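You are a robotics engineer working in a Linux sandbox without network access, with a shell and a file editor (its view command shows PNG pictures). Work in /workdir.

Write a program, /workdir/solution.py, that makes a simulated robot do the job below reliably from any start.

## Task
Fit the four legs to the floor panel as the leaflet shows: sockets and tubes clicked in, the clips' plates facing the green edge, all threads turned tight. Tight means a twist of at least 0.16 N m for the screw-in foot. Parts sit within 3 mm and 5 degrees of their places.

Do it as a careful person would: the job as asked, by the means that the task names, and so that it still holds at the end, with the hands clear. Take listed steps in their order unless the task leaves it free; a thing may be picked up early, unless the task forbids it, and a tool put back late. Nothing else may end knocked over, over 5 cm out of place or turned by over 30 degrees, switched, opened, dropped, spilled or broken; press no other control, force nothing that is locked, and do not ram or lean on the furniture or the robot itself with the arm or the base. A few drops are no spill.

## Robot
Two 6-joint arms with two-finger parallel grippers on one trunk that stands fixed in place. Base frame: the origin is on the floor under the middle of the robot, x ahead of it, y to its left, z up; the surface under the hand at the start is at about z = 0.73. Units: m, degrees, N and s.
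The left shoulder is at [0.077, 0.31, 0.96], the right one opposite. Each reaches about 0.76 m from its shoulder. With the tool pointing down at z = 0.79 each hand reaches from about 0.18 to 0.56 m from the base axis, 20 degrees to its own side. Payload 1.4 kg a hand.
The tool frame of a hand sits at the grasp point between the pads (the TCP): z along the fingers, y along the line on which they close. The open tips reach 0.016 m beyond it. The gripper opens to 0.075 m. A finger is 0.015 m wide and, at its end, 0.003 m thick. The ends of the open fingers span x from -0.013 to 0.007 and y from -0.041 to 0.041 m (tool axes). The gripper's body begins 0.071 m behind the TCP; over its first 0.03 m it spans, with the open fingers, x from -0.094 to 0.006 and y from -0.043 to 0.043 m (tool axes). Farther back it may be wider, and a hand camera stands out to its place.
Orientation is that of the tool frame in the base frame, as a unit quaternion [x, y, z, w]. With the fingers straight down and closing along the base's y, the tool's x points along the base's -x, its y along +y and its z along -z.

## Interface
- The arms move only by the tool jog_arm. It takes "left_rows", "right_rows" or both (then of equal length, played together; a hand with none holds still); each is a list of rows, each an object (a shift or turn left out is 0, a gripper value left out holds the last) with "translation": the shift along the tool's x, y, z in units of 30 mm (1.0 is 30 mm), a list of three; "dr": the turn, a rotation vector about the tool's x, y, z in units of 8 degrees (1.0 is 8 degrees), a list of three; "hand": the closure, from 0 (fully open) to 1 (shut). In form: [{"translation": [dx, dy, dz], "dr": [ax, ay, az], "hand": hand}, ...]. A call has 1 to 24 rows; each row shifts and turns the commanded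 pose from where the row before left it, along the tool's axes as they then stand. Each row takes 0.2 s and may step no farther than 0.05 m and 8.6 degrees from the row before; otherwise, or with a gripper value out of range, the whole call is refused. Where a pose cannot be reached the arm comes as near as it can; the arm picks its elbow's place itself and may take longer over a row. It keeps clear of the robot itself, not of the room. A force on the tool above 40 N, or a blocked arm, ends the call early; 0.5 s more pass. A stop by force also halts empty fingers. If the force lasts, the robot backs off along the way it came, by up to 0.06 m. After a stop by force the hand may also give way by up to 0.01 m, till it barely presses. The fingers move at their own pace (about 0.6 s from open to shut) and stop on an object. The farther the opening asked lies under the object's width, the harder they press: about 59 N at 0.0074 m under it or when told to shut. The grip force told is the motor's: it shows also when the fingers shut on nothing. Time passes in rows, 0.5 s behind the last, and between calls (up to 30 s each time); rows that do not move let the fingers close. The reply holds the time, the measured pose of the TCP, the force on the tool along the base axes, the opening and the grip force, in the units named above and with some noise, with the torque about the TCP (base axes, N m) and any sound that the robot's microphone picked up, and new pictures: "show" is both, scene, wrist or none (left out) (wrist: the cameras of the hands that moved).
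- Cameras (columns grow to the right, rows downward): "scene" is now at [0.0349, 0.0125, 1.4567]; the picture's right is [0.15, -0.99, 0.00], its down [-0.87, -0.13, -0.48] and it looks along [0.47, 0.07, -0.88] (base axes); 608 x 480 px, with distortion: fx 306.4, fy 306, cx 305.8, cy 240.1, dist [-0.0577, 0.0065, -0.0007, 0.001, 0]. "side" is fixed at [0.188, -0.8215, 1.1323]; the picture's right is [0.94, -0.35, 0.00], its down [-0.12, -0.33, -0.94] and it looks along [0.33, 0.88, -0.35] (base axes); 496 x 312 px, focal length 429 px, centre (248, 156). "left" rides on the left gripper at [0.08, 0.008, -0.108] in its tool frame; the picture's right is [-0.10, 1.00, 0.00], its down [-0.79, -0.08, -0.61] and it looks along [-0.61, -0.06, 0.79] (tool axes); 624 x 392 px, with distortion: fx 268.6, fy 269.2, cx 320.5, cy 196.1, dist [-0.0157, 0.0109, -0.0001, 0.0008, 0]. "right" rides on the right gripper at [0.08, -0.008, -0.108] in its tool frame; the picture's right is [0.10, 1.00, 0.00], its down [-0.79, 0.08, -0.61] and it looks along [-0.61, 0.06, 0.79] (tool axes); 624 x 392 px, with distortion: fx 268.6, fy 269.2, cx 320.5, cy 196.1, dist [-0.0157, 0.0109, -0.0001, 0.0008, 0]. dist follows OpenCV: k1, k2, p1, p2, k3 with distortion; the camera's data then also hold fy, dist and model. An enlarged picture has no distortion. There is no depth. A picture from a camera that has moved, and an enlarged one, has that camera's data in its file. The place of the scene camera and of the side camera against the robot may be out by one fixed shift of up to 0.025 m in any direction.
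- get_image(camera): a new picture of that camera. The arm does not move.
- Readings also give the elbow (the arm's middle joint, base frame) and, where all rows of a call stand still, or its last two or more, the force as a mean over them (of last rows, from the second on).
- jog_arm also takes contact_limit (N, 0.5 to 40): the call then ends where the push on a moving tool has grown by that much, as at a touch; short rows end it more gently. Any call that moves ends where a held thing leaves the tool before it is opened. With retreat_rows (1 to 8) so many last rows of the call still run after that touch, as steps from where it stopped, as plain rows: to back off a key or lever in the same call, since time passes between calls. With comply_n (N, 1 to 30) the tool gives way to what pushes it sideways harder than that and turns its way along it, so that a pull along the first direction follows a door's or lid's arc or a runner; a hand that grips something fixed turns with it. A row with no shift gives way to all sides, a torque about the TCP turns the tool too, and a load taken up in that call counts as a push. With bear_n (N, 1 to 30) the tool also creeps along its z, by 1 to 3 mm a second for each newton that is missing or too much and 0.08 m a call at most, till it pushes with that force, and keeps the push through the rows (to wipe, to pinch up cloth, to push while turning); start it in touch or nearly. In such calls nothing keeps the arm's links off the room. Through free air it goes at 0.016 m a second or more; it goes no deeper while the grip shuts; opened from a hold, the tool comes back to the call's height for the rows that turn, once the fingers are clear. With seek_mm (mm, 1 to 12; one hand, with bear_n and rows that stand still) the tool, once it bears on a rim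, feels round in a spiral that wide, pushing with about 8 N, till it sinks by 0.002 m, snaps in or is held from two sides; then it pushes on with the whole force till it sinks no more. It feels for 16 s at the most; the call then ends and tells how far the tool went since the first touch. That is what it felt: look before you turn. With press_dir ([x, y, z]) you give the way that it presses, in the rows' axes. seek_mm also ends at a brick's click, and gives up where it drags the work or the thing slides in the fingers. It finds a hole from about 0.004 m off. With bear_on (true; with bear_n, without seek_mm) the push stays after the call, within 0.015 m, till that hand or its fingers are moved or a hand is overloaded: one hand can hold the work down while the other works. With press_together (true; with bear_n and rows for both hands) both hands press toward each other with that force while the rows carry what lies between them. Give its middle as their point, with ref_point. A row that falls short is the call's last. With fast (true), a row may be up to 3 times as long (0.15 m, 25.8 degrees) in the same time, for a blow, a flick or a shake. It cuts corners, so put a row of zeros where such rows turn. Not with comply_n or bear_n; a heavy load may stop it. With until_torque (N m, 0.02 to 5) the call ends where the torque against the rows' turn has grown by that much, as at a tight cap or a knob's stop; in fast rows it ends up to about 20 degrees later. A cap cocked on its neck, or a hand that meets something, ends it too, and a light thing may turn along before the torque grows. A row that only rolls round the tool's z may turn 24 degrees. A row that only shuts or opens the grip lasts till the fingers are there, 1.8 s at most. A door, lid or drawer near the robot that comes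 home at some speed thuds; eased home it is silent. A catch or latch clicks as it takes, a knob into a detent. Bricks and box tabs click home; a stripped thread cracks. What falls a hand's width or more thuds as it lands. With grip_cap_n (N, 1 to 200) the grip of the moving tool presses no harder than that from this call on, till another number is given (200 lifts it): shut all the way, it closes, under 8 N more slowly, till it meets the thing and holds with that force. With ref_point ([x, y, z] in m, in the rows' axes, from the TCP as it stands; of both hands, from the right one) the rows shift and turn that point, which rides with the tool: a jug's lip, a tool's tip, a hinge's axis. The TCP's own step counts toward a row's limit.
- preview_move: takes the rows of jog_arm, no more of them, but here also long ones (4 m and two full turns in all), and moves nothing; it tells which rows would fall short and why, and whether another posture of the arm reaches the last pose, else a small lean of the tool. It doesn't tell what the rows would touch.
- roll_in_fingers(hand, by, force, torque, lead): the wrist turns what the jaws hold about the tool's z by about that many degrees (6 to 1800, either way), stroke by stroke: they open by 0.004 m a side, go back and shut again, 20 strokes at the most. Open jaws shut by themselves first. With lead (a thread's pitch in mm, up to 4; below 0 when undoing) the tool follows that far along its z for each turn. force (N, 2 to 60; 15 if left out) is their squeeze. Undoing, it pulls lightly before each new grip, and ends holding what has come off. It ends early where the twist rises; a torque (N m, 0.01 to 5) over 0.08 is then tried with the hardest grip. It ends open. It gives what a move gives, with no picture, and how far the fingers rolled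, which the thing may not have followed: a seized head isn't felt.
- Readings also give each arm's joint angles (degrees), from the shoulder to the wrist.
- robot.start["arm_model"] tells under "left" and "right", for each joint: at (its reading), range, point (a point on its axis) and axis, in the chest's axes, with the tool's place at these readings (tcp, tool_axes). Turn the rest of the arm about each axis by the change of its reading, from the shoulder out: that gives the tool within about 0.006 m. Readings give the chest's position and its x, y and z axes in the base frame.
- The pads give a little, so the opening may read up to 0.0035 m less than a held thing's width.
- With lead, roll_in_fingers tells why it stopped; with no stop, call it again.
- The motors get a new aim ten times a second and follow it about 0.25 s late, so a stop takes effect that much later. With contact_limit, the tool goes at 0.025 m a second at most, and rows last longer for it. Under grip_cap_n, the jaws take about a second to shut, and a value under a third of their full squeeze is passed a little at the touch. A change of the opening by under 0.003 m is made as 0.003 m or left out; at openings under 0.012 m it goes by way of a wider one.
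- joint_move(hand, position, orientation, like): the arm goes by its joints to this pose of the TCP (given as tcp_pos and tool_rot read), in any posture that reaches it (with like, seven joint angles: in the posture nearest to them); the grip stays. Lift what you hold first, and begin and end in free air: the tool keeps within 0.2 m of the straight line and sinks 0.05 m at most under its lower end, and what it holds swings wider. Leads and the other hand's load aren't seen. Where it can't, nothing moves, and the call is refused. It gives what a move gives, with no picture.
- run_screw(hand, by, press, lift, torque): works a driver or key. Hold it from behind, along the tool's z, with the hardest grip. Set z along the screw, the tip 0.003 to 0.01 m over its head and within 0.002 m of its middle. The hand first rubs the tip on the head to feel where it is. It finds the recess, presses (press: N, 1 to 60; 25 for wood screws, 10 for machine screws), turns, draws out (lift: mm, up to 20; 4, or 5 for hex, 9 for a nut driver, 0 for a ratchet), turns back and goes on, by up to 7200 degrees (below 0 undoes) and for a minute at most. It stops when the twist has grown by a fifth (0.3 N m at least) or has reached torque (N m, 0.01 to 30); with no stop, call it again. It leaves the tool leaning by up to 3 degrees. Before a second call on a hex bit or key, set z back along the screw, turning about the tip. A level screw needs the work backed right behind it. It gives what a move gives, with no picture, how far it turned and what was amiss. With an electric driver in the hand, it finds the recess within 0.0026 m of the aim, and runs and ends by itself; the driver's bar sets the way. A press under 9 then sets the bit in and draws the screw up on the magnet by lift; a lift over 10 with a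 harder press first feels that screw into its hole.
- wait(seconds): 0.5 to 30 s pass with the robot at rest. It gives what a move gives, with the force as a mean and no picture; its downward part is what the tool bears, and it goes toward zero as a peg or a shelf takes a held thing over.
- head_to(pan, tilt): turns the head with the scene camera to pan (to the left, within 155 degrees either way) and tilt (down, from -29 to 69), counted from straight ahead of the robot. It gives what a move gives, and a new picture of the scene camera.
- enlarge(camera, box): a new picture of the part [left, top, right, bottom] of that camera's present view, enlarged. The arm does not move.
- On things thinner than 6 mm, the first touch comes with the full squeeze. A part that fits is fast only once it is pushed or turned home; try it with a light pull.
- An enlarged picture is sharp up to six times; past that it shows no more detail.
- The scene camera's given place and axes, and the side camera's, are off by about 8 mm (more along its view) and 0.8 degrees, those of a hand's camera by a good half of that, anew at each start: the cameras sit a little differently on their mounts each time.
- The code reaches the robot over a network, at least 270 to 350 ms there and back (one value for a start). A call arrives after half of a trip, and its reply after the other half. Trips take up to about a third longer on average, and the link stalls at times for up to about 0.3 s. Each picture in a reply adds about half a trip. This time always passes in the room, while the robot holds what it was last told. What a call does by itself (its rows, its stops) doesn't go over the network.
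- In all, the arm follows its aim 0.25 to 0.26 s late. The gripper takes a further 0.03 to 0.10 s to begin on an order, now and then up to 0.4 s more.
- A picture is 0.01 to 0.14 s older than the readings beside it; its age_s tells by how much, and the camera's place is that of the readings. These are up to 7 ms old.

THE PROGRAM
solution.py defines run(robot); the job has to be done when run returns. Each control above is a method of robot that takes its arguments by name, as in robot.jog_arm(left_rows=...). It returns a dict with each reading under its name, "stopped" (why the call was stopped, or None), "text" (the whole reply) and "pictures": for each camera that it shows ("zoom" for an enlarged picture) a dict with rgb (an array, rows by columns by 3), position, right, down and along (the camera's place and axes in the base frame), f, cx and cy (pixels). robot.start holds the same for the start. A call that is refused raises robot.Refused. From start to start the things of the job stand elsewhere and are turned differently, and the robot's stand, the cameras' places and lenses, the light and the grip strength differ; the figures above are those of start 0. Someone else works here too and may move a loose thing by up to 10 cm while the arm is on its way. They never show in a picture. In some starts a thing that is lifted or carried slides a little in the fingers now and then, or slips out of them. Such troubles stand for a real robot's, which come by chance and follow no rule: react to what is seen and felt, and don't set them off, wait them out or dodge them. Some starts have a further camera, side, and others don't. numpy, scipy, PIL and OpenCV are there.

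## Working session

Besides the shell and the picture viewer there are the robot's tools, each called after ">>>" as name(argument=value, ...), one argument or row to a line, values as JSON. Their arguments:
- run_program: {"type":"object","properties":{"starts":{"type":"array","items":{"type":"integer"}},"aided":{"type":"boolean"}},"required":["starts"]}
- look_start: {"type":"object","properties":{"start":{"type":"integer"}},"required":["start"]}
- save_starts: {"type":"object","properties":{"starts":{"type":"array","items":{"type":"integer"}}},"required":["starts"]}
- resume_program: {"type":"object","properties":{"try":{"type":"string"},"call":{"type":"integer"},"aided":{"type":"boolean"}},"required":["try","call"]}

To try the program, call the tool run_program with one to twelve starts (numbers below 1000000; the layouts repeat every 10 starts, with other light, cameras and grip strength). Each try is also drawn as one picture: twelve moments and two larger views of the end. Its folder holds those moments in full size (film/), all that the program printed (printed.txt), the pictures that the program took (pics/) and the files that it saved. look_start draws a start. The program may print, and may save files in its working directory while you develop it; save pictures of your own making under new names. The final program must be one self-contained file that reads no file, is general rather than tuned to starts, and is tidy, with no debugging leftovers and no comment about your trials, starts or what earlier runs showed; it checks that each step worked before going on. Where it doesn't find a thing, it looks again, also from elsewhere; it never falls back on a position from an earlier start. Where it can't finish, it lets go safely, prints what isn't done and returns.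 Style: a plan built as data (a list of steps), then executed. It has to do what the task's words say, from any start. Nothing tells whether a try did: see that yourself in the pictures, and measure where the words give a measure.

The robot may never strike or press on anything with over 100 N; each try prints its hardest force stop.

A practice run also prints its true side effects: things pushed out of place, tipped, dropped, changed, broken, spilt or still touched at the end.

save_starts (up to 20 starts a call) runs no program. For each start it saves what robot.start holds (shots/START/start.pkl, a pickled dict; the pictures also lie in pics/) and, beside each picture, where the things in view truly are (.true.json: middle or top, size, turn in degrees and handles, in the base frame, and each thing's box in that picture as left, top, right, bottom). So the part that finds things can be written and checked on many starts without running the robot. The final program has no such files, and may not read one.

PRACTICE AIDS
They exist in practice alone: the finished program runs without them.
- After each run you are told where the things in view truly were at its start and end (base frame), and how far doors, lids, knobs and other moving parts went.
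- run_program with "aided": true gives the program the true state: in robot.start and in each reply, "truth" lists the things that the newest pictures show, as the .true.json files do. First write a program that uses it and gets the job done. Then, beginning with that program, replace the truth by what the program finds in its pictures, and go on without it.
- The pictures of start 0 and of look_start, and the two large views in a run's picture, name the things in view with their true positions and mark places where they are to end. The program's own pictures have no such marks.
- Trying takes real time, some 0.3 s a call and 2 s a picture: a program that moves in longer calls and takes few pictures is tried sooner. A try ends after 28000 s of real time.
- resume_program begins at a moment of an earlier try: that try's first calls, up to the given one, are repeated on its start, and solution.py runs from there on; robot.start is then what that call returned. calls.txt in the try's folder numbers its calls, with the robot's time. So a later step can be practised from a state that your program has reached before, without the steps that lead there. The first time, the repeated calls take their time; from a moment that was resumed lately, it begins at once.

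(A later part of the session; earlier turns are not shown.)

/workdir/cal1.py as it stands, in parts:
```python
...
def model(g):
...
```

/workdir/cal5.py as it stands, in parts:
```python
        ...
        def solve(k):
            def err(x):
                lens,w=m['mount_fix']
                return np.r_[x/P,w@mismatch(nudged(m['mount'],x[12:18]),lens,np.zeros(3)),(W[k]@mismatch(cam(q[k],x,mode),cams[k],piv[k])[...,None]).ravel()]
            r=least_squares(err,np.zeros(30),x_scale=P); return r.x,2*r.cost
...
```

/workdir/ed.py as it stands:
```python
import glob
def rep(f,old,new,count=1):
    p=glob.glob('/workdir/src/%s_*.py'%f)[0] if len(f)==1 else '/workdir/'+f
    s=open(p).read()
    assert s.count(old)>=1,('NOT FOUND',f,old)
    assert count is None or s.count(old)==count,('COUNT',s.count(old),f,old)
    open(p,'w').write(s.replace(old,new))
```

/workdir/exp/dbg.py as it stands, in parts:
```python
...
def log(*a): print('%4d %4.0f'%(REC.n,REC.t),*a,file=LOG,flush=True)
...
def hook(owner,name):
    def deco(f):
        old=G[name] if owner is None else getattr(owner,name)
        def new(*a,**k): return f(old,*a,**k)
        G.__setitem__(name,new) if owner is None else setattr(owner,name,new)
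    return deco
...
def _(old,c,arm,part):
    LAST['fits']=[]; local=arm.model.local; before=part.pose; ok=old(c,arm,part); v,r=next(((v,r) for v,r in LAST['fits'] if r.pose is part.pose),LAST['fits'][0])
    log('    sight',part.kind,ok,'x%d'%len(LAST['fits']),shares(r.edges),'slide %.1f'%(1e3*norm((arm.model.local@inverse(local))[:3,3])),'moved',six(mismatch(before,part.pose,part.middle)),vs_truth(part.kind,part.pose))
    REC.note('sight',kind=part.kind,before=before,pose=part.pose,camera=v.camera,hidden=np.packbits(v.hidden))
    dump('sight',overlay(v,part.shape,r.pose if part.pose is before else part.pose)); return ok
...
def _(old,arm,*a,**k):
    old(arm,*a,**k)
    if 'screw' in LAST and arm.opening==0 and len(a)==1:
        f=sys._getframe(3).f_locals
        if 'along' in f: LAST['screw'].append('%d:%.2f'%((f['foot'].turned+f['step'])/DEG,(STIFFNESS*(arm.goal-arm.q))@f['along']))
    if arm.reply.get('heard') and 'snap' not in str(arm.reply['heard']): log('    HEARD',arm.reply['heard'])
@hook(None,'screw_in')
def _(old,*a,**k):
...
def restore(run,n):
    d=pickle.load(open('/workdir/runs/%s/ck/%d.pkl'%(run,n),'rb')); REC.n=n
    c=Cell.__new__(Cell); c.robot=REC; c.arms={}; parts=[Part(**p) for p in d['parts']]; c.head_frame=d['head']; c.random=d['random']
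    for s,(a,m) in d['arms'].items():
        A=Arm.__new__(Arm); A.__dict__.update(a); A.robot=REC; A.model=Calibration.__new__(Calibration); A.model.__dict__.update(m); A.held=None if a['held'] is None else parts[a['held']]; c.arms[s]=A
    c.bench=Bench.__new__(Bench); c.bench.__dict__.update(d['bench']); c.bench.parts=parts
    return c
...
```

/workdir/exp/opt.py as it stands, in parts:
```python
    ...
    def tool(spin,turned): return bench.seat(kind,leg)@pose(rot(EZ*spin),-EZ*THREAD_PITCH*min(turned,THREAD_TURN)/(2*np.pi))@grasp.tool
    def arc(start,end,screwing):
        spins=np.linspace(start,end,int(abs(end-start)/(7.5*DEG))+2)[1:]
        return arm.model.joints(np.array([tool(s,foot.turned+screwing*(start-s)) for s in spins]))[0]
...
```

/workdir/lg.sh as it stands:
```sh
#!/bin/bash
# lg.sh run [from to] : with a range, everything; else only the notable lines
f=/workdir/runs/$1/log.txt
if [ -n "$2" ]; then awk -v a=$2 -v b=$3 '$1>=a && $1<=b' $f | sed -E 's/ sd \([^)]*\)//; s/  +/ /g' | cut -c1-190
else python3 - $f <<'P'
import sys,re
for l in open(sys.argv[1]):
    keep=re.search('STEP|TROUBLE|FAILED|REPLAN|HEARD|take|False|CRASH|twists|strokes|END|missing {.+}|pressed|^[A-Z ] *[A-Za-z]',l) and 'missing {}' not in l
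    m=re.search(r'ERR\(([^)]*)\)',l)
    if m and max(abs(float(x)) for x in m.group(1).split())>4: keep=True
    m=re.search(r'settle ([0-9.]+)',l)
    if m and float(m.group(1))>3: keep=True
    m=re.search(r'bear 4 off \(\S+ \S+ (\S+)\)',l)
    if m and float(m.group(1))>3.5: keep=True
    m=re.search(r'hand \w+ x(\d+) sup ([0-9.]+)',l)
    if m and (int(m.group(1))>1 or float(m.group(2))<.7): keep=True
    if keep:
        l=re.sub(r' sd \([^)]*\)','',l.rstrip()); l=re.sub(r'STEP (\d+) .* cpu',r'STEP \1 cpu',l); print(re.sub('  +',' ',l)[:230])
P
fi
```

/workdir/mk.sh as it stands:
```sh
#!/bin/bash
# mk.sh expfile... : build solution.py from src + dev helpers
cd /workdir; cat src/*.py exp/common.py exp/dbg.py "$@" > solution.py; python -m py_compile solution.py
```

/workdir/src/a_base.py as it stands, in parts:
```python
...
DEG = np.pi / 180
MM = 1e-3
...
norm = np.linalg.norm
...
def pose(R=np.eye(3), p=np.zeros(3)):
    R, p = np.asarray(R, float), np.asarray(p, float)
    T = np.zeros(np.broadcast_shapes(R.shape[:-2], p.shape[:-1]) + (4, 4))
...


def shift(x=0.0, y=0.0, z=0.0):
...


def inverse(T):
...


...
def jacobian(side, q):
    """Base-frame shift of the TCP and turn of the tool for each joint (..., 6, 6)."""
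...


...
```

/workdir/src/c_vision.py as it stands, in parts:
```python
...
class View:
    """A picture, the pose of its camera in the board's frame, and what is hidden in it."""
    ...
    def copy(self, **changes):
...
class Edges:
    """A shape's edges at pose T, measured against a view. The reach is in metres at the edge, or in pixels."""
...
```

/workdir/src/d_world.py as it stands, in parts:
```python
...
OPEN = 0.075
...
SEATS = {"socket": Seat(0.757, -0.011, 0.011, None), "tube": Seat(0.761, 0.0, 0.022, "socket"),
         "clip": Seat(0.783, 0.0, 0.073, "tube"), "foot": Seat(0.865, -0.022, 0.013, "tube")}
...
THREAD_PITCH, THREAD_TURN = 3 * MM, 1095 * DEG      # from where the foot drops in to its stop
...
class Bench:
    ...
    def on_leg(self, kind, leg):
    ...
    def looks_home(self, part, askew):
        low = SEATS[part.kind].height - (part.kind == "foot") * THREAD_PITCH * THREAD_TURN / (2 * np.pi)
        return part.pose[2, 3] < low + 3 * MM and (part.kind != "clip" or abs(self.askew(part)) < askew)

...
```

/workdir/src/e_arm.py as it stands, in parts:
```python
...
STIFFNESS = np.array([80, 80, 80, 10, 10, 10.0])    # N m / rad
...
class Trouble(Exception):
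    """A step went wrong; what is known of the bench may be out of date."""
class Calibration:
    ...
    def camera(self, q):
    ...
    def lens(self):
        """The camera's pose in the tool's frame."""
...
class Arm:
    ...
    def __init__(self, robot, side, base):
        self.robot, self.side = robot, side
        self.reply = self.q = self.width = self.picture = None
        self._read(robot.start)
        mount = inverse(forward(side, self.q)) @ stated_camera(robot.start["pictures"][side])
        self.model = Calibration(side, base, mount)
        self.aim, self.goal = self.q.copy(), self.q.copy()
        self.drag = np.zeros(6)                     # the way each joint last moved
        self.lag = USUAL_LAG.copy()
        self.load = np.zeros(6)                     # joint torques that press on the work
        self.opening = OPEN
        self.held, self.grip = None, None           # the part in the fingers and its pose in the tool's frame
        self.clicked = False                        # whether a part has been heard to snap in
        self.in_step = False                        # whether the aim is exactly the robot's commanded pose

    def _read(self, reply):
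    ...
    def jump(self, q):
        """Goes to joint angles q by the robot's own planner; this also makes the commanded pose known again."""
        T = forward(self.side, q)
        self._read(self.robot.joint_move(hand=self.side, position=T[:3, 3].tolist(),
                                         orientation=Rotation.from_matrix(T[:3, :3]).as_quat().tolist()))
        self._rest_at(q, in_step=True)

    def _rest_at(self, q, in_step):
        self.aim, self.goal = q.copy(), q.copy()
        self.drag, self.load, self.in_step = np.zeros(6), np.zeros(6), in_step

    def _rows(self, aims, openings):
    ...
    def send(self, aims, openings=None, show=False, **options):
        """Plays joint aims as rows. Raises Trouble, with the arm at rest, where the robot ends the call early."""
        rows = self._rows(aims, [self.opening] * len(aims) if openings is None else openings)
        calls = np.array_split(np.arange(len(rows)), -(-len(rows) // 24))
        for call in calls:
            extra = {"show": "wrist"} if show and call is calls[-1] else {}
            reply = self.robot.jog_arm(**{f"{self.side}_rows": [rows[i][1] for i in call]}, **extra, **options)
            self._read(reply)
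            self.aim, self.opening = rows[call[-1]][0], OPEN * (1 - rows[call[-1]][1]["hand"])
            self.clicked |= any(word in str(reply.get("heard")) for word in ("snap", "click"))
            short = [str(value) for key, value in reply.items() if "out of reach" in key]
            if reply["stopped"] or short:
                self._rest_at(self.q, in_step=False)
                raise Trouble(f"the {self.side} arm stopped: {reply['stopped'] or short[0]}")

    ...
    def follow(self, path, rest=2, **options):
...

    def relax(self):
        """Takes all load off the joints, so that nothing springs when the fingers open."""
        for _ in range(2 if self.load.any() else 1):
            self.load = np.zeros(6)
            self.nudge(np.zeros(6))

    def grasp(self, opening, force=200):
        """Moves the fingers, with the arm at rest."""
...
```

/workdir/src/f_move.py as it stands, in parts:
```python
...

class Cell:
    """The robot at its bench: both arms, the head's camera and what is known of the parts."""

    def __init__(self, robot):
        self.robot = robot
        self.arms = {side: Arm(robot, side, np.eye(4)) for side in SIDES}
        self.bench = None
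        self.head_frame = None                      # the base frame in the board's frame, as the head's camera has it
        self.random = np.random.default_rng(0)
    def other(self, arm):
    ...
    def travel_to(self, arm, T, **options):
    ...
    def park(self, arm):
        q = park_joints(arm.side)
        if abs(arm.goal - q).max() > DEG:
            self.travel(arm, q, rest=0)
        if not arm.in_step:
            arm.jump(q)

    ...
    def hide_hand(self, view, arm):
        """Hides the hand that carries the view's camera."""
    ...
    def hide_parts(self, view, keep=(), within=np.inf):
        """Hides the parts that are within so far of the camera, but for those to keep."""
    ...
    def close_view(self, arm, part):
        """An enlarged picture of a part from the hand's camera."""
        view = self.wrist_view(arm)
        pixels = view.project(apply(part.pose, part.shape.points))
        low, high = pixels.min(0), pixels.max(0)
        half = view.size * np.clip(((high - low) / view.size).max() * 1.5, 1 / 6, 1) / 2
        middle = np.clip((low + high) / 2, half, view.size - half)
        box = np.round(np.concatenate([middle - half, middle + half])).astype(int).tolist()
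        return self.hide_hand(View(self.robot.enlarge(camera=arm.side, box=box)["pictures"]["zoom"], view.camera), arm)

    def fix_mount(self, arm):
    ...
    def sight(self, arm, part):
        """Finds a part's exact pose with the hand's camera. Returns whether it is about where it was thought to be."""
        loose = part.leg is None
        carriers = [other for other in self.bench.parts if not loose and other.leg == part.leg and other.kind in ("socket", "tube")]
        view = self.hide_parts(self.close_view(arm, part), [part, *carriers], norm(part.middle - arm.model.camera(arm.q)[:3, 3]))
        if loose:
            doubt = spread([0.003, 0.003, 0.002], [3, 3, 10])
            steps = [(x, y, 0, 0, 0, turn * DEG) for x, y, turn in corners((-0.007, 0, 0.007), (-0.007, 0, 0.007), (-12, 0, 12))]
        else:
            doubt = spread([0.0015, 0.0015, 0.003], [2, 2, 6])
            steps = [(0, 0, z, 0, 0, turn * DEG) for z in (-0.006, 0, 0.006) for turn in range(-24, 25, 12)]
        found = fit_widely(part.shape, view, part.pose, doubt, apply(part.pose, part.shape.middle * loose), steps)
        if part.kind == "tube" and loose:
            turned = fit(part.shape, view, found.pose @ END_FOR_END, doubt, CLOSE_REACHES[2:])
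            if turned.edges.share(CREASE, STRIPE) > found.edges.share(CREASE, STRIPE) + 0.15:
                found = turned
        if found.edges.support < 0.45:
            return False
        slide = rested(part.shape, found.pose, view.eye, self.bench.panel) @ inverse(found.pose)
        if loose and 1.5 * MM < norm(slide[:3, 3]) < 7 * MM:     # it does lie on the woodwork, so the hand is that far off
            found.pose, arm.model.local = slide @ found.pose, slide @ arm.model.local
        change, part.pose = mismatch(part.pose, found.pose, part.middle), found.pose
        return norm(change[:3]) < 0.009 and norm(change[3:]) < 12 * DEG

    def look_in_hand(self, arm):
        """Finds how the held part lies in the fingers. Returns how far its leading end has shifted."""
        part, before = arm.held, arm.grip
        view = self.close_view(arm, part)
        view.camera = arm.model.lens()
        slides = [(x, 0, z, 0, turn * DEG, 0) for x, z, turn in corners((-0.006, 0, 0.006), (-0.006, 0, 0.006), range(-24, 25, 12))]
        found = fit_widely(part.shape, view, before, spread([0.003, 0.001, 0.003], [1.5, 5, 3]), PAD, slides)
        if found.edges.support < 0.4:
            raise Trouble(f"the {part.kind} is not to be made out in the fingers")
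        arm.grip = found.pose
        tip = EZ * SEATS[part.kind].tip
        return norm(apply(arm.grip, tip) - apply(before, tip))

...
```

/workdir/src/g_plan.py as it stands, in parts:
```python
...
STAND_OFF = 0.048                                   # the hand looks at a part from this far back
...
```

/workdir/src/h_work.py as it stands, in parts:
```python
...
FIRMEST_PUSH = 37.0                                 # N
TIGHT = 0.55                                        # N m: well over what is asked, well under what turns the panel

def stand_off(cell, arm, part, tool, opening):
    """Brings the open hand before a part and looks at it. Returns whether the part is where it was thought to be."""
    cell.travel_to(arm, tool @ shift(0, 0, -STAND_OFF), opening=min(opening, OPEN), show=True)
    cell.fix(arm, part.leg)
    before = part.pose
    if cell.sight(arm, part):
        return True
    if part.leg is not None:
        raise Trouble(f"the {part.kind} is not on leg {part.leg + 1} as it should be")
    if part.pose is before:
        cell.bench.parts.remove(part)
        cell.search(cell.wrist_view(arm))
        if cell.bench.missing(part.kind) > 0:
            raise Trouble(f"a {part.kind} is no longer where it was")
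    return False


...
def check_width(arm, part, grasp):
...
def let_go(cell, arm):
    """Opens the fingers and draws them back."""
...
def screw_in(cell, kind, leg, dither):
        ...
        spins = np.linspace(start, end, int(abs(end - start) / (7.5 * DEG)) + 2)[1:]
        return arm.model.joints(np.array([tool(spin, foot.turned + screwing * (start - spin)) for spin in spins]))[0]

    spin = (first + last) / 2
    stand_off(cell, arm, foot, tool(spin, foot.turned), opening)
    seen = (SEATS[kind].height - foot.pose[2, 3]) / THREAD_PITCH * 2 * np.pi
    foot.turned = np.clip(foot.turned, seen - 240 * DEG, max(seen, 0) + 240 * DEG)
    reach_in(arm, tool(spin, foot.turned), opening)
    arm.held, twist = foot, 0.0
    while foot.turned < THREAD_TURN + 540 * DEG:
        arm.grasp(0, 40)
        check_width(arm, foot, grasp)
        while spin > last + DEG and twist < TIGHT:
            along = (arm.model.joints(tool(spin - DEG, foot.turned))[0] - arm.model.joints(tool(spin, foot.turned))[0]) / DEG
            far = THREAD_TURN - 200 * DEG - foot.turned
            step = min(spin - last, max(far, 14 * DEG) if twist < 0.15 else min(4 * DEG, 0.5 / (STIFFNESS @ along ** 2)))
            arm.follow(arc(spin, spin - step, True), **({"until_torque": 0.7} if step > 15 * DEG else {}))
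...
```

```bash
cd /workdir && cat > t3.py <<'EOF'
from ed import rep
# --- twist, re-sync
rep('e', '''        self.in_step = False                        # whether the aim is exactly the robot's commanded pose
''', '''        self.adrift = np.inf                        # calls since the aim was exactly the robot's commanded pose
''')
rep('e', '''        self._rest_at(q, in_step=True)

    def _rest_at(self, q, in_step):
        self.aim, self.goal = q.copy(), q.copy()
        self.drag, self.load, self.in_step = np.zeros(6), np.zeros(6), in_step
''', '''        self._rest_at(q, adrift=0)

    def _rest_at(self, q, adrift):
        self.aim, self.goal = q.copy(), q.copy()
        self.drag, self.load, self.adrift = np.zeros(6), np.zeros(6), adrift
''')
rep('e', '''            self._read(reply)
            self.aim, self.opening =''', '''            self._read(reply)
            self.adrift += 1
            self.aim, self.opening =''')
rep('e', 'self._rest_at(self.q, in_step=False)', 'self._rest_at(self.q, adrift=np.inf)')
rep('e', '''    def relax(self):''', '''    def twist(self):
        """The clockwise torque on what the fingers hold, from how far the joints trail; side loads are weighed out."""
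        J = jacobian(self.side, self.q)
        loads = np.diag([3, 3, 3.9, 0.25, 0.25, 10]) ** 2
        friction = np.diag([0.25, 1, 0.7, 0.05, 0.05, 0.03]) ** 2
        return -np.linalg.solve(J.T @ loads @ J + friction, J.T @ loads[:, 5]) @ (STIFFNESS * (self.goal - self.q))

    def relax(self):''')
rep('f', '''        if not arm.in_step:
            arm.jump(q)''', '''        if arm.adrift:
            arm.jump(q)''')
rep('h', '''    cell.travel_to(arm, tool @ shift(0, 0, -STAND_OFF), opening=min(opening, OPEN), show=True)
''', '''    if arm.adrift > MOST_ADRIFT:
        cell.park(arm)
    cell.travel_to(arm, tool @ shift(0, 0, -STAND_OFF), opening=min(opening, OPEN), show=True)
''')
rep('h', '''TIGHT = 0.55 ''', '''MOST_ADRIFT = 45                                    # calls after which an arm is parked to make its aim exact again
TIGHT = 0.55 ''')
s=open('src/h_work.py').read()
i=s.index('    arm.held, twist = foot, 0.0')
s=s[:i]+'''    arm.held, twist, stopped_at = foot, 0.0, -np.inf
    while foot.turned < THREAD_TURN + 540 * DEG:
        arm.grasp(0, 25 if foot.turned < FREE_TURN - (first - last) else 40)
        check_width(arm, foot, grasp)
        while spin > last + DEG and twist < TIGHT:
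            step = min(spin - last, 3 * DEG if twist > 0.15 else np.clip(FREE_TURN - foot.turned, 10 * DEG, 60 * DEG))
            arm.follow(arc(spin, spin - step, True))
            spin, foot.turned = spin - step, foot.turned + step
            twist = arm.twist()
        if twist >= TIGHT:
            if foot.turned - stopped_at < 20 * DEG:     # it has stopped at the same place with a fresh grip
                foot.pose, foot.state = tool(0, THREAD_TURN) @ inverse(grasp.tool), "fitted"
                let_go(cell, arm)
                return
            twist, stopped_at = TIGHT / 2, foot.turned
        arm.grasp(opening)
        arm.follow(arc(spin, first, False))
        spin = first
    raise Trouble(f"the foot on leg {leg + 1} does not get tight")


'''
open('src/h_work.py','w').write(s)
rep('h', '''MOST_ADRIFT = 45 ''', '''FREE_TURN = THREAD_TURN - 130 * DEG                 # so far a foot is turned in long strokes
MOST_ADRIFT = 45 ''')
# --- hidden parts
rep('f', '''        """An enlarged picture of a part from the hand's camera."""''', '''        """An enlarged picture of a part from the hand's camera, with what is before it hidden."""''')
rep('f', '''        return self.hide_hand(View(self.robot.enlarge(camera=arm.side, box=box)["pictures"]["zoom"], view.camera), arm)
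''', '''        view = self.hide_hand(View(self.robot.enlarge(camera=arm.side, box=box)["pictures"]["zoom"], view.camera), arm)
        carriers = [self.bench.on_leg(kind, part.leg) for kind in ("socket", "tube") if part.leg is not None]
        return view if part.state == "held" else self.hide_parts(view, [part, *carriers], norm(part.middle - view.eye))
''')
rep('f', '''        loose = part.leg is None
        carriers = [other for other in self.bench.parts if not loose and other.leg == part.leg and other.kind in ("socket", "tube")]
        view = self.hide_parts(self.close_view(arm, part), [part, *carriers], norm(part.middle - arm.model.camera(arm.q)[:3, 3]))
''', '''        loose, view = part.leg is None, self.close_view(arm, part)
        if covered(view, part):
            return True
''')
rep('f', '''        view.camera = arm.model.lens()
        slides''', '''        if covered(view, part):
            return 0.0
        view.camera = arm.model.lens()
        slides''')
rep('f', '''class Cell:''', '''def covered(view, part):
    """Whether a part on a leg is hidden by what is above it."""
    return part.leg is not None and len(Edges(view, part.shape, part.pose, MM).hit) < 35


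class Cell:''')
rep('d', '''        low = SEATS[part.kind].height - (part.kind == "foot") * THREAD_PITCH * THREAD_TURN / (2 * np.pi)
        return part.pose[2, 3] < low + 3 * MM and''', '''        highest = SEATS[part.kind].height + (-4.5 if part.kind == "foot" else 3) * MM
        return part.pose[2, 3] < highest and''')
rep('exp/dbg.py', '''    if 'screw' in LAST and arm.opening==0 and len(a)==1:
        f=sys._getframe(3).f_locals
        if 'along' in f: LAST['screw'].append('%d:%.2f'%((f['foot'].turned+f['step'])/DEG,(STIFFNESS*(arm.goal-arm.q))@f['along']))
''', '')
rep('exp/dbg.py', '''@hook(None,'screw_in')''', '''@hook(Arm,'twist')
def _(old,arm):
    t=old(arm); LAST['screw'].append('%d:%d'%(arm.held.turned/DEG,t*100)); return t
@hook(None,'screw_in')''')
rep('exp/dbg.py', '''ok=old(c,arm,part); v,r=next(''', '''ok=old(c,arm,part)
    if not LAST['fits']: log('    sight COVERED'); return ok
    v,r=next(''')
rep('exp/dbg.py', "A.__dict__.update(a); A.robot=REC;", "A.adrift=99; A.__dict__.update(a); A.robot=REC;")
EOF
python t3.py && grep -n "in_step" src/*.py exp/dbg.py; tail -5 src/h_work.py; echo "MOST_TROUBLES=5" > exp/opt.py; ./mk.sh exp/opt.py
```

```text
        arm.follow(arc(spin, first, False))
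        spin = first
    raise Trouble(f"the foot on leg {leg + 1} does not get tight")
```

>>> run_program(
  starts=[10,11,12,13],
  aided=true,
)

```text
start 10: the program ran to its end; ended at 1889 s after 914 calls; force stops 0; side effects: none; picture: runs/020_start10/film.png
truly, at the start (base frame, m): plinth clip middle [0.548, 0.524, 0.748], turned -30.0 degrees; plinth clip middle [0.54, 0.411, 0.748], turned 80.0 degrees; leg socket middle [0.313, 0.47, 0.758], turned 45.0 degrees; leg tube middle [0.311, -0.254, 0.755], turned 58.0 degrees; screw-in foot middle [0.607, -0.288, 0.758], turned 6.0 degrees; leg socket middle [0.443, 0.547, 0.757], turned 16.0 degrees; leg tube middle [0.47, -0.361, 0.753], turned -78.0 degrees; screw-in foot middle [0.481, -0.151, 0.76], turned 19.0 degrees; leg socket middle [0.552, 0.335, 0.757], turned 29.0 degrees; leg tube middle [0.474, -0.223, 0.786], turned 79.0 degrees; screw-in foot middle [0.615, -0.158, 0.758], turned -42.0 degrees; leg socket middle [0.424, 0.312, 0.758], turned -166.0 degrees; leg tube middle [0.311, -0.006, 0.755], turned 15.0 degrees; screw-in foot middle [0.292, -0.107, 0.758], turned -24.0 degrees; leg kit board middle [0.475, 0.11, 0.747], turned -90.0 degrees; cross screwdriver middle [0.73, -0.201, 0.831], turned -90.0 degrees
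truly, at the end (base frame, m): plinth clip middle [0.403, 0.011, 0.792], turned -93.0 degrees; plinth clip middle [0.403, 0.21, 0.792], turned -90.0 degrees; leg socket middle [0.41, 0.21, 0.765], turned 42.0 degrees; leg tube middle [0.409, 0.01, 0.809], turned 136.0 degrees; screw-in foot middle [0.409, 0.01, 0.854], turned 31.0 degrees; leg socket middle [0.56, 0.21, 0.765], turned -29.0 degrees; leg tube middle [0.41, 0.21, 0.809], turned -75.0 degrees; screw-in foot middle [0.56, 0.21, 0.854], turned 164.0 degrees; leg socket middle [0.409, 0.01, 0.765], turned -16.0 degrees; leg tube middle [0.559, 0.01, 0.809], turned 123.0 degrees; screw-in foot middle [0.41, 0.21, 0.854], turned -1.0 degrees; leg socket middle [0.559, 0.01, 0.765], turned 169.0 degrees; leg tube middle [0.56, 0.21, 0.809], turned -107.0 degrees; screw-in foot middle [0.559, 0.01, 0.854], turned 15.0 degrees
truly, parts that move: way bar (green end pushed in: it drives in; red: o slides from -5 (shut) to 5 (open) mm: 5 at the start, 5 to 5 on the way, 5 at the end; electric cross screwdriver shaft turns from 0 (shut) to 360 (open) degrees: -0 at the start, -0 to -0 on the way, -0 at the end
While trying to click in the tube of leg 1: the right arm stopped: stopped in row 5 (right hand): the arm was blocked; the commanded pose is now the measured one.
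While trying to slide a clip onto leg 3, its plate toward the green edge: a clip is no longer where it was.
All four legs are fitted.
calls 914 time 1884 cpu 71

start 11: the program ran to its end; ended at 1847 s after 861 calls; force stops 0; side effects: none; picture: runs/020_start11/film.png
truly, at the start (base frame, m): plinth clip middle [0.593, 0.348, 0.748], turned -61.0 degrees; plinth clip middle [0.528, 0.166, 0.748], turned 126.0 degrees; leg socket middle [0.509, 0.372, 0.757], turned 93.0 degrees; leg tube middle [0.39, -0.434, 0.755], turned 163.0 degrees; screw-in foot middle [0.321, -0.413, 0.758], turned 86.0 degrees; leg socket middle [0.361, 0.158, 0.758], turned -83.0 degrees; leg tube middle [0.485, -0.256, 0.755], turned 168.0 degrees; screw-in foot middle [0.432, -0.334, 0.758], turned -159.0 degrees; leg socket middle [0.298, 0.312, 0.757], turned 123.0 degrees; leg tube middle [0.581, -0.481, 0.755], turned 85.0 degrees; screw-in foot middle [0.463, -0.473, 0.759], turned -44.0 degrees; leg socket middle [0.344, 0.393, 0.757], turned -177.0 degrees; leg tube middle [0.643, -0.368, 0.755], turned 43.0 degrees; screw-in foot middle [0.633, -0.277, 0.758], turned 147.0 degrees; leg kit board middle [0.475, -0.04, 0.747], turned -90.0 degrees; unit floor panel middle [0.476, -0.04, 0.748], turned -90.0 degrees
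truly, at the end (base frame, m): plinth clip middle [0.401, -0.14, 0.792], turned -88.0 degrees; plinth clip middle [0.403, 0.06, 0.792], turned -90.0 degrees; leg socket middle [0.408, -0.14, 0.765], turned 33.0 degrees; leg tube middle [0.558, -0.142, 0.809], turned -105.0 degrees; screw-in foot middle [0.408, -0.14, 0.854], turned 120.0 degrees; leg socket middle [0.558, -0.142, 0.765], turned -49.0 degrees; leg tube middle [0.408, -0.14, 0.809], turned -62.0 degrees; screw-in foot middle [0.411, 0.06, 0.854], turned -125.0 degrees; leg socket middle [0.411, 0.06, 0.765], turned 83.0 degrees; leg tube middle [0.561, 0.058, 0.809], turned -16.0 degrees; screw-in foot middle [0.558, -0.142, 0.854], turned 45.0 degrees; leg socket middle [0.561, 0.058, 0.765], turned 137.0 degrees; leg tube middle [0.411, 0.06, 0.809], turned -175.0 degrees; screw-in foot middle [0.561, 0.058, 0.854], turned 176.0 degrees
truly, parts that move: way bar (green end pushed in: it drives in; red: o slides from -5 (shut) to 5 (open) mm: 5 at the start, 5 to 5 on the way, 5 at the end; electric cross screwdriver shaft turns from 0 (shut) to 360 (open) degrees: -0 at the start, -0 to -0 on the way, -0 at the end
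All four legs are fitted.
calls 861 time 1842 cpu 41

start 12: the program ran to its end; ended at 1947 s after 969 calls; force stops 0; side effects: none; picture: runs/020_start12/film.png
truly, at the start (base frame, m): plinth clip middle [0.636, 0.397, 0.748], turned -3.0 degrees; plinth clip middle [0.707, 0.329, 0.748], turned -3.0 degrees; leg socket middle [0.499, 0.461, 0.758], turned 10.0 degrees; leg tube middle [0.359, 0.122, 0.755], turned 16.0 degrees; screw-in foot middle [0.344, -0.122, 0.758], turned -130.0 degrees; leg socket middle [0.426, 0.249, 0.758], turned -1.0 degrees; leg tube middle [0.661, -0.291, 0.755], turned 2.0 degrees; screw-in foot middle [0.494, -0.411, 0.749], turned 35.0 degrees; leg socket middle [0.345, 0.416, 0.757], turned -127.0 degrees; leg tube middle [0.381, -0.301, 0.755], turned 94.0 degrees; screw-in foot middle [0.617, -0.356, 0.762], turned -72.0 degrees; leg socket middle [0.528, 0.252, 0.758], turned 107.0 degrees; leg tube middle [0.397, -0.349, 0.755], turned 88.0 degrees; screw-in foot middle [0.53, -0.172, 0.76], turned 162.0 degrees; leg kit board middle [0.525, 0.06, 0.747], turned -90.0 degrees; unit floor panel middle [0.526, 0.06, 0.748], turned -90.0 degrees
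truly, at the end (base frame, m): plinth clip middle [0.453, -0.039, 0.792], turned -103.0 degrees; plinth clip middle [0.453, 0.161, 0.792], turned -90.0 degrees; leg socket middle [0.459, -0.04, 0.765], turned -65.0 degrees; leg tube middle [0.61, 0.159, 0.809], turned -128.0 degrees; screw-in foot middle [0.61, 0.159, 0.854], turned -87.0 degrees; leg socket middle [0.609, -0.041, 0.765], turned -18.0 degrees; leg tube middle [0.46, 0.16, 0.809], turned 117.0 degrees; screw-in foot middle [0.459, -0.04, 0.854], turned 79.0 degrees; leg socket middle [0.46, 0.16, 0.765], turned -162.0 degrees; leg tube middle [0.609, -0.041, 0.809], turned 140.0 degrees; screw-in foot middle [0.609, -0.041, 0.854], turned -37.0 degrees; leg socket middle [0.61, 0.159, 0.765], turned 155.0 degrees; leg tube middle [0.459, -0.04, 0.809], turned 150.0 degrees; screw-in foot middle [0.46, 0.16, 0.854], turned -34.0 degrees
truly, parts that move: way bar (green end pushed in: it drives in; red: o slides from -5 (shut) to 5 (open) mm: 5 at the start, 5 to 5 on the way, 5 at the end
While trying to click in the tube of leg 1: the right arm stopped: stopped in row 6 (right hand): the arm was blocked; the commanded pose is now the measured one.
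While trying to screw in the foot of leg 1 till it is tight: the right arm stopped: row 1 (row 1: the arm can't take that pose from this posture; short by 0.0 m and 4.0 degrees).
While trying to slide a clip onto leg 3, its plate toward the green edge: the hand has no room for that grasp.
While trying to slide a clip onto leg 3, its plate toward the green edge: the hand has no room for that grasp.
While trying to slide a clip onto leg 3, its plate toward the green edge: the hand has no room for that grasp.
Not done: slide a clip onto leg 3, its plate toward the green edge; park the hands and inspect the work.
calls 969 time 1942 cpu 57

start 13: the program ran to its end; ended at 1932 s after 933 calls; force stops 0; side effects: none; picture: runs/020_start13/film.png
truly, at the start (base frame, m): plinth clip middle [0.577, 0.494, 0.748], turned 9.0 degrees; plinth clip middle [0.391, 0.532, 0.748], turned 134.0 degrees; leg socket middle [0.334, 0.458, 0.758], turned -2.0 degrees; leg tube middle [0.299, -0.101, 0.755], turned -32.0 degrees; screw-in foot middle [0.621, -0.29, 0.758], turned 72.0 degrees; leg socket middle [0.38, 0.36, 0.76], turned -90.0 degrees; leg tube middle [0.399, -0.336, 0.755], turned 49.0 degrees; screw-in foot middle [0.47, -0.105, 0.758], turned -43.0 degrees; leg socket middle [0.47, 0.45, 0.76], turned -90.0 degrees; leg tube middle [0.295, 0.038, 0.755], turned -54.0 degrees; screw-in foot middle [0.402, -0.274, 0.758], turned -171.0 degrees; leg socket middle [0.462, 0.307, 0.758], turned -69.0 degrees; leg tube middle [0.594, -0.159, 0.755], turned 154.0 degrees; screw-in foot middle [0.322, -0.269, 0.758], turned 93.0 degrees; leg kit board middle [0.475, 0.11, 0.747], turned -90.0 degrees; unit floor panel middle [0.476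, 0.11, 0.748], turned -90.0 degrees
truly, at the end (base frame, m): plinth clip middle [0.403, 0.013, 0.792], turned -90.0 degrees; plinth clip middle [0.406, 0.212, 0.792], turned -91.0 degrees; leg socket middle [0.413, 0.212, 0.765], turned -43.0 degrees; leg tube middle [0.41, 0.012, 0.809], turned -67.0 degrees; screw-in foot middle [0.413, 0.212, 0.854], turned 127.0 degrees; leg socket middle [0.563, 0.21, 0.765], turned -110.0 degrees; leg tube middle [0.56, 0.01, 0.809], turned 140.0 degrees; screw-in foot middle [0.56, 0.01, 0.854], turned -40.0 degrees; leg socket middle [0.41, 0.012, 0.765], turned -156.0 degrees; leg tube middle [0.563, 0.21, 0.809], turned -125.0 degrees; screw-in foot middle [0.41, 0.012, 0.854], turned -142.0 degrees; leg socket middle [0.56, 0.01, 0.765], turned -42.0 degrees; leg tube middle [0.413, 0.212, 0.809], turned 134.0 degrees; screw-in foot middle [0.563, 0.21, 0.854], turned 131.0 degrees
truly, parts that move: way bar (green end pushed in: it drives in; red: o slides from -5 (shut) to 5 (open) mm: 5 at the start, 5 to 5 on the way, 5 at the end; electric cross screwdriver shaft turns from 0 (shut) to 360 (open) degrees: -0 at the start, -0 to -0 on the way, -0 at the end
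All four legs are fitted.
calls 933 time 1927 cpu 41
```

```bash
cd /workdir; cat src/*.py > data/solution_v1.py; ./lg.sh 020_start12 | grep -v "take" | cut -c1-400; cat tr.py
```

```text
 0 0 STEP 0 cpu 1
 22 61 STEP 1 cpu 15
 53 121 pressed socket to 19 clicked True firmest 34
 56 127 STEP 2 cpu 15
 82 177 pressed socket to 20 clicked True firmest 44
 85 183 STEP 3 cpu 16
 109 224 pressed socket to 23 clicked True firmest 55
 112 229 STEP 4 cpu 16
 135 270 pressed socket to 20 clicked True firmest 69
 138 276 STEP 5 cpu 17
 138 276 STEP 6 cpu 18
 149 301 fix r FAILED x3 0.00/0 0.00/0 surprise (0.0 -0.0 0.0|0.0 0.0 0.0) panel (0.4 -0.1) -0.0
 156 310 fix r FAILED x3 0.80/8 0.00/0 surprise (-0.4 0.0 -1.1|0.4 0.1 -0.1) panel (0.4 -0.1) -0.0
 165 327 pressed tube to 22 clicked True firmest 32
 165 327 TROUBLE Trouble('the right arm stopped: stopped in row 6 (right hand): the arm was blocked; the commanded pose is now the measured one') send < push < press_home < click_in < f < execute
 180 345 STEP 7 cpu 24
 207 404 pressed tube to 20 clicked True firmest 41
 210 410 STEP 8 cpu 25
 239 463 pressed tube to 17 clicked True firmest 34
 242 468 STEP 9 cpu 25
 250 486 settle 3.3 in 1 q3 40
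 255 498 hand tube x1 sup 0.77/113 o0.68 c0.88 moved (-2.1 -0.0 2.4|0.0 -1.3 0.0) w 0.0308 ERR(1.2 -2.7 -4.8) tilt 2.0/1
 294 574 pressed tube to 18 clicked True firmest 70
 297 579 STEP 10 cpu 27
 323 626 STEP 11 cpu 28
 371 720 STEP 12 cpu 30
 395 766 bear 4 off (2.2 1.9 8.1) turn 0.9 F [-1.8, -0.5, 10.7]
 415 796 strokes right lean 45 60
 554 1078 twists 29:11 89:16 92:0 149:10 209:12 269:14 329:19 332:19 335:19 338:13 389:15 392:12 449:23 452:18 455:12 509:21 512:15 515:9 569:12 629:16 632:10 689:15 692:7 749:27 752:20 755:26 758:19 761:13 809:30 812:16 815:14 86
 568 1093 STEP 12 cpu 37
 568 1093 strokes right lean 45 60
 585 1135 twists 1108:135 1111:64
 585 1135 STEP 13 cpu 37
 612 1190 strokes left lean 45 100
 701 1394 twists 50:16 53:24 56:10 116:13 150:13 210:13 250:9 310:14 350:9 410:0 450:9 510:6 550:15 553:20 556:16 559:7 619:8 650:6 710:6 750:3 810:2 850:-3 910:10 950:11 965:4 975:3 985:5 995:7 1005:9 1015:3 1025:5 1035:1 1045:-1
 701 1394 STEP 14 cpu 39
 728 1444 strokes right lean 15 120
 802 1620 twists 59:8 119:8 179:7 239:8 299:5 359:4 419:12 479:3 539:8 599:3 660:9 720:1 780:7 840:2 900:9 960:-2 970:1 980:1 990:-2 1000:9 1010:7 1020:8 1030:-7 1040:-6 1050:-3 1060:7 1070:17 1073:21 1076:27 1079:28 1082:59 1085:
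 802 1620 STEP 15 cpu 40
 807 1636 sight foot True x1 sup 0.88/118 o0.81 c0.91 slide 3.2 moved (-0.5 0.4 0.2|1.8 1.4 1.2) ERR(-4.5 0.9 -0.2) tilt 33.4/43
 857 1734 strokes left lean 0 120
 931 1910 twists 59:7 119:4 180:8 239:7 299:9 359:8 419:10 479:7 540:4 600:8 660:6 720:6 780:6 840:6 900:10 960:4 970:7 980:3 990:7 1000:10 1010:7 1020:5 1030:8 1040:6 1050:9 1060:9 1070:20 1073:21 1076:25 1079:31 1082:35 1085:33 
 931 1910 STEP 16 cpu 43
 942 1917 STEP 10 cpu 47
 951 1925 STEP 10 cpu 50
 960 1934 STEP 10 cpu 54
 969 1942 TROUBLE Enough() f < execute < run
 969 1942 END cpu 57
from dev import *
# tr.py run name x y : how the thing nearest to board place (x,y in mm) moved
run=sys.argv[1]; s=int(run.split('start')[1])%10; O=np.array([PANELS[s][0]-.001,PANELS[s][1],0]); L=load(run,False); off=int(sys.argv[2])
for spec in sys.argv[3:]:
    name,x,y=spec.split(','); last=None; out=[]
    for n,nm,k,r in L:
        if r.get('truth') and r.get('pictures'):
            ts=[t for t in r['truth'] if name in t['name'] and np.hypot(*((np.array(t['centre'])-O)[:2]*1e3-[float(x),float(y)]))<25]
            if ts:
                t=ts[0]; cur=(tuple(((np.array(t['centre'])-O)*1e3).round().astype(int).tolist()),t['yaw'],t.get('tilt'))
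                if cur!=last: out.append('%d:%s y%d t%s'%(n+off*(n<0),' '.join(map(str,cur[0])),cur[1],cur[2])); last=cur
    print(spec,' | '.join(out))
```

```bash
cd /workdir && for s in 10 11 12 13; do echo == $s; grep -h twists runs/020_start$s/log.txt | sed -E 's/.* (9[0-9][0-9]:.*)$/\1/' | cut -c1-260; grep -h strokes runs/020_start$s/log.txt | tr '\n' ';'; echo; done
```

```text
== 10
998:20 1001:11 1011:20 1014:15 1017:18 1020:29 1023:11 1033:18 1035:30 1038:7 1048:8 1058:10 1068:22 1071:22 1074:28 1077:28 1080:26 1083:39 1086:44 1089:74 1092:58
990:0 1000:6 1010:-1 1020:12 1030:-3 1040:1 1050:-6 1060:8 1070:21 1073:26 1076:26 1079:50 1082:103 1085:43 1088:93
992:7 1002:6 1012:16 1015:16 1018:12 1029:6 1038:8 1048:9 1058:6 1068:7 1078:9 1088:23 1091:24 1094:27 1097:28 1101:30 1104:36 1107:35 1110:69 1113:45 1116:91
990:7 1000:7 1010:9 1020:6 1030:6 1040:10 1050:9 1060:11 1070:26 1073:23 1076:30 1079:31 1082:36 1085:34 1088:44 1091:87 1094:41 1097:78
 477  909   strokes left lean 40 90; 613 1205   strokes left lean 20 120; 712 1434   strokes right lean 5 120; 821 1680   strokes left lean 0 120;
== 11
990:2 1000:-6 1010:-10 1020:-7 1030:2 1040:7 1050:10 1060:26 1063:24 1066:27 1069:19 1072:48 1075:95 1078:61
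995:7 1005:1 1015:8 1025:7 1035:7 1045:6 1050:6 1060:4 1070:6 1080:0 1090:5 1100:0 1110:5 1120:1 1130:9 1140:10 1150:9 1160:3 1170:9 1180:3 1190:9 1200:6 1210:5 1220:7 1230:17 1233:15 1236:26 1239:25 1242:25 1245:21 1248:29 1250:12 1260:63 1263:63
990:11 1000:6 1010:12 1020:13 1030:6 1040:6 1050:4 1060:3 1070:14 1080:20 1083:26 1086:26 1089:29 1092:36 1095:34 1098:73 1101:51 1104:94
999:6 1009:5 1019:3 1029:0 1039:7 1049:4 1059:4 1069:0 1079:10 1089:20 1092:28 1095:29 1098:25 1101:35 1104:77 1107:39 1110:78
 415  836   strokes right lean 30 120; 520 1081   strokes left lean 40 100; 664 1398   strokes right lean 0 120; 771 1639   strokes left lean 0 120;
== 12
998:28 1001:27 1004:26 1007:16 1010:17 1013:17 1016:20 1019:14 1029:16 1032:16 1035:18 1038:20 1041:19 1044:27 1047:29 1049:18 1052:20 1055:11 1065:23 1068:17 1071:16 1074:28 1077:33 1080:29 1083:28 1086:31 1089:46 1092:49 1095:46 1098:63
 585 1135   twists 1108:135 1111:64
995:7 1005:9 1015:3 1025:5 1035:1 1045:-15 1050:-14 1060:7 1070:17 1073:26 1076:27 1079:26 1082:23 1085:45 1088:97 1091:73
990:-2 1000:9 1010:7 1020:8 1030:-7 1040:-6 1050:-3 1060:7 1070:17 1073:21 1076:27 1079:28 1082:59 1085:46 1088:95
990:7 1000:10 1010:7 1020:5 1030:8 1040:6 1050:9 1060:9 1070:20 1073:21 1076:25 1079:31 1082:35 1085:33 1088:35 1091:61 1094:35 1097:73
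 415  796   strokes right lean 45 60; 568 1093   strokes right lean 45 60; 612 1190   strokes left lean 45 100; 728 1444   strokes right lean 15 120; 857 1734   strokes left lean 0 120;
== 13
995:12 1005:12 1015:15 1018:5 1028:5 1038:2 1048:8 1050:3 1060:6 1070:4 1080:11 1090:11 1100:16 1103:9 1113:3 1123:5 1133:9 1143:9 1150:13 1160:5 1170:7 1180:8 1190:11 1200:9 1210:13 1220:20 1223:9 1233:15 1236:11 1246:15 1249:18 1250:6 1260:8 1270:7 1280:11 1
990:13 1000:9 1010:13 1020:9 1030:12 1040:5 1050:4 1060:6 1070:8 1080:14 1090:29 1093:26 1096:28 1099:40 1102:34 1105:49 1108:93 1111:56
999:7 1009:6 1019:8 1029:1 1039:0 1049:2 1059:10 1069:20 1072:26 1075:27 1078:32 1081:31 1084:61 1087:42 1091:88
999:16 1002:20 1005:18 1008:16 1011:19 1014:16 1017:23 1020:20 1023:11 1033:13 1043:11 1053:11 1063:15 1066:15 1069:18 1072:23 1075:25 1078:29 1081:34 1084:39 1087:37 1090:37 1093:80 1096:47 1099:79
 460  880   strokes left lean 45 100; 616 1223   strokes left lean 25 120; 723 1463   strokes left lean 5 120; 827 1706   strokes left lean 0 120;
```

```bash
cd /workdir && export OMP_NUM_THREADS=1 OPENBLAS_NUM_THREADS=1; for s in 10 11 12 13; do echo == $s; grep -E "STEP 1[0-6]" runs/020_start$s/log.txt | awk '{printf "%s:S%s ",$1,$4}'; echo; python tr.py 020_start$s 0 clip,-70,-100 clip,-70,100 | sed -E 's/ [0-9]+ y/ y/g' | cut -c1-900; done
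```

```text
== 10
350:S10 368:S10 398:S11 447:S12 584:S13 686:S14 795:S15 903:S16 
clip,-70,-100 377:-74 -99 y-90 t1 | 384:-74 -103 y-90 t1 | 397:-72 -100 y-89 t0 | 446:-72 -100 y-92 t0 | 589:-72 -99 y-92 t0 | 800:-72 -99 y-93 t0
clip,-70,100 428:-75 100 y-90 t1 | 435:-73 99 y-90 t1 | 446:-72 100 y-89 t0 | 800:-72 100 y-90 t0
== 11
310:S10 338:S11 385:S12 488:S13 633:S14 742:S15 849:S16 
clip,-70,-100 320:-73 -101 y-90 t1 | 321:-73 -102 y-90 t1 | 326:-73 -101 y-90 t1 | 337:-72 -100 y-90 t0 | 493:-74 -100 y-90 t0 | 665:-74 -100 y-88 t0
clip,-70,100 368:-69 100 y-93 t0 | 373:-70 100 y-90 t1 | 384:-72 100 y-90 t0 | 525:-73 100 y-90 t0 | 637:-72 100 y-91 t0 | 775:-72 100 y-90 t0
== 12
297:S10 323:S11 371:S12 568:S12 585:S13 701:S14 802:S15 931:S16 942:S10 951:S10 960:S10 
clip,-70,-100 307:-77 -91 y-89 t2 | 308:-76 -91 y-89 t2 | 312:-70 -99 y-89 t0 | 322:-72 -100 y-90 t0 | 589:-73 -100 y-90 t0 | 613:-73 -99 y-90 t0 | 729:-73 -99 y-92 t0 | 806:-72 -99 y-103 t0
clip,-70,100 355:-72 102 y-89 t1 | 361:-72 100 y-90 t1 | 370:-73 100 y-90 t0 | 560:-72 100 y-90 t0 | 613:-73 100 y-90 t0 | 806:-72 100 y-90 t0 | 858:-72 101 y-90 t0
== 13
360:S10 388:S11 434:S12 587:S13 694:S14 799:S15 922:S16 
clip,-70,-100 370:-73 -98 y-89 t1 | 377:-73 -100 y-90 t0 | 387:-72 -99 y-89 t0 | 925:-72 -97 y-90 t0
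clip,-70,100 419:-72 95 y-91 t1 | 420:-72 96 y-91 t1 | 423:-72 99 y-91 t1 | 433:-72 100 y-90 t0 | 925:-69 102 y-91 t0
```

```bash
cd /workdir && export OMP_NUM_THREADS=1 OPENBLAS_NUM_THREADS=1; python tr.py 020_start12 0 tube,-65,-100 socket,-65,-100 foot,-65,-100 panel,0,0 tube,-65,100 socket,-65,100 | cut -c1-1000; ./lg.sh 020_start12 700 806 | cut -c1-150 | tail -22
```

```text
tube,-65,-100 223:-70 -98 850 y151 t0 | 230:-66 -96 836 y150 t1 | 244:-65 -100 809 y150 t0 | 589:-66 -100 809 y150 t0
socket,-65,-100 93:-71 -99 792 y-65 t1 | 98:-63 -101 780 y-65 t3 | 115:-65 -100 765 y-65 t0 | 589:-66 -100 765 y-65 t0
foot,-65,-100 713:-64 -93 896 y80 t1 | 716:-63 -96 880 y79 t1 | 717:-63 -97 880 y79 t1 | 729:-66 -100 863 y79 t0 | 806:-66 -100 854 y79 t0
panel,0,0 0:1 0 748 y-90 t0
tube,-65,100 276:-66 102 845 y118 t1 | 282:-65 98 833 y117 t0 | 298:-65 100 809 y117 t0
socket,-65,100 121:-68 93 795 y-163 t0 | 127:-63 99 782 y-162 t0 | 141:-65 100 765 y-162 t0
 701 1394 twists 50:16 53:24 56:10 116:13 150:13 210:13 250:9 310:14 350:9 410:0 450:9 510:6 550:15 553:20 556:16 559:7 619:8 650:6 710:6 750:3 810:2 
 701 1394 STEP 14 screw in the foot of leg 3 till it is tight cpu 39
 701 1394 move cost 11 to leg
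 701 1394 take foot (-31.5 -471.1 748.2) t1 right h9 lean 15
 705 1407 fix r OK x1 0.84/157 0.00/0 surprise (-1.2 -0.2 0.7|0.3 0.2 -0.3) panel (0.0 -0.1) -0.0
 706 1407 sight foot True x1 sup 0.87/131 o0.95 c0.73 slide 3.2 moved (0.1 -0.4 0.0|0.9 1.1 -0.0) ERR(-0.4 -0.5 -0.7) tilt 0.4/0
 711 1416 shut w 0.0462 off (0.4 -1.0 -0.5|0.2 0.2 0.1)
 714 1422 hand foot x1 sup 0.89/97 o0.93 c0.80 moved (-1.1 -0.1 0.4|-0.2 -0.7 0.1) w 0.0462 ERR(-0.5 -0.8 -0.6) tilt 1.7/1
 714 1422 fix r OK x1 0.82/233 0.97/59 surprise (0.1 0.6 -0.1|0.0 0.3 0.3) panel (-0.2 0.0) -0.2
 715 1424 settle 0.7 in 0 q3 61
 717 1425 hand foot x1 sup 0.87/97 o0.89 c0.80 moved (0.3 0.1 -0.4|0.2 0.3 -0.0) w 0.0462 ERR(-0.6 -1.2 -0.9) tilt 0.4/1
 717 1425 fix r OK x1 0.84/221 0.97/62 surprise (-0.8 1.4 0.9|0.1 -0.2 0.2) panel (-0.1 -0.1) -0.3
 722 1433 settle 0.8 in 5 q3 63
 724 1437 bear 4 off (-1.5 0.0 1.2) turn 0.3 F [2.3, 3.2, 2.8] 
 728 1444 strokes right lean 15 120
 729 1445 fix r OK x1 0.83/262 0.96/75 surprise (1.2 -2.2 -1.0|-0.1 0.0 -0.4) panel (-0.2 -0.1) -0.3
 730 1445 sight foot True x1 sup 0.74/125 o0.77 c0.68 slide 0.0 moved (-1.6 -0.5 2.0|-0.2 0.5 0.0) ERR(-1.4 -0.2 0.2) tilt 0.6/0
 802 1620 twists 59:8 119:8 179:7 239:8 299:5 359:4 419:12 479:3 539:8 599:3 660:9 720:1 780:7 840:2 900:9 960:-2 970:1 980:1 990:-2 1000:9 1010:7 102
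 802 1620 STEP 15 screw in the foot of leg 4 till it is tight cpu 40
 802 1620 move cost 22 to (-110.0 0.0 779.0) t0
 802 1620 take foot (5.0 -231.6 758.7) t35 right h9 lean -20
 806 1636 fix r OK x1 0.89/215 0.94/32 surprise (0.2 -0.0 0.4|0.2 0.1 -0.1) panel (-0.0 -0.3) -0.3
```

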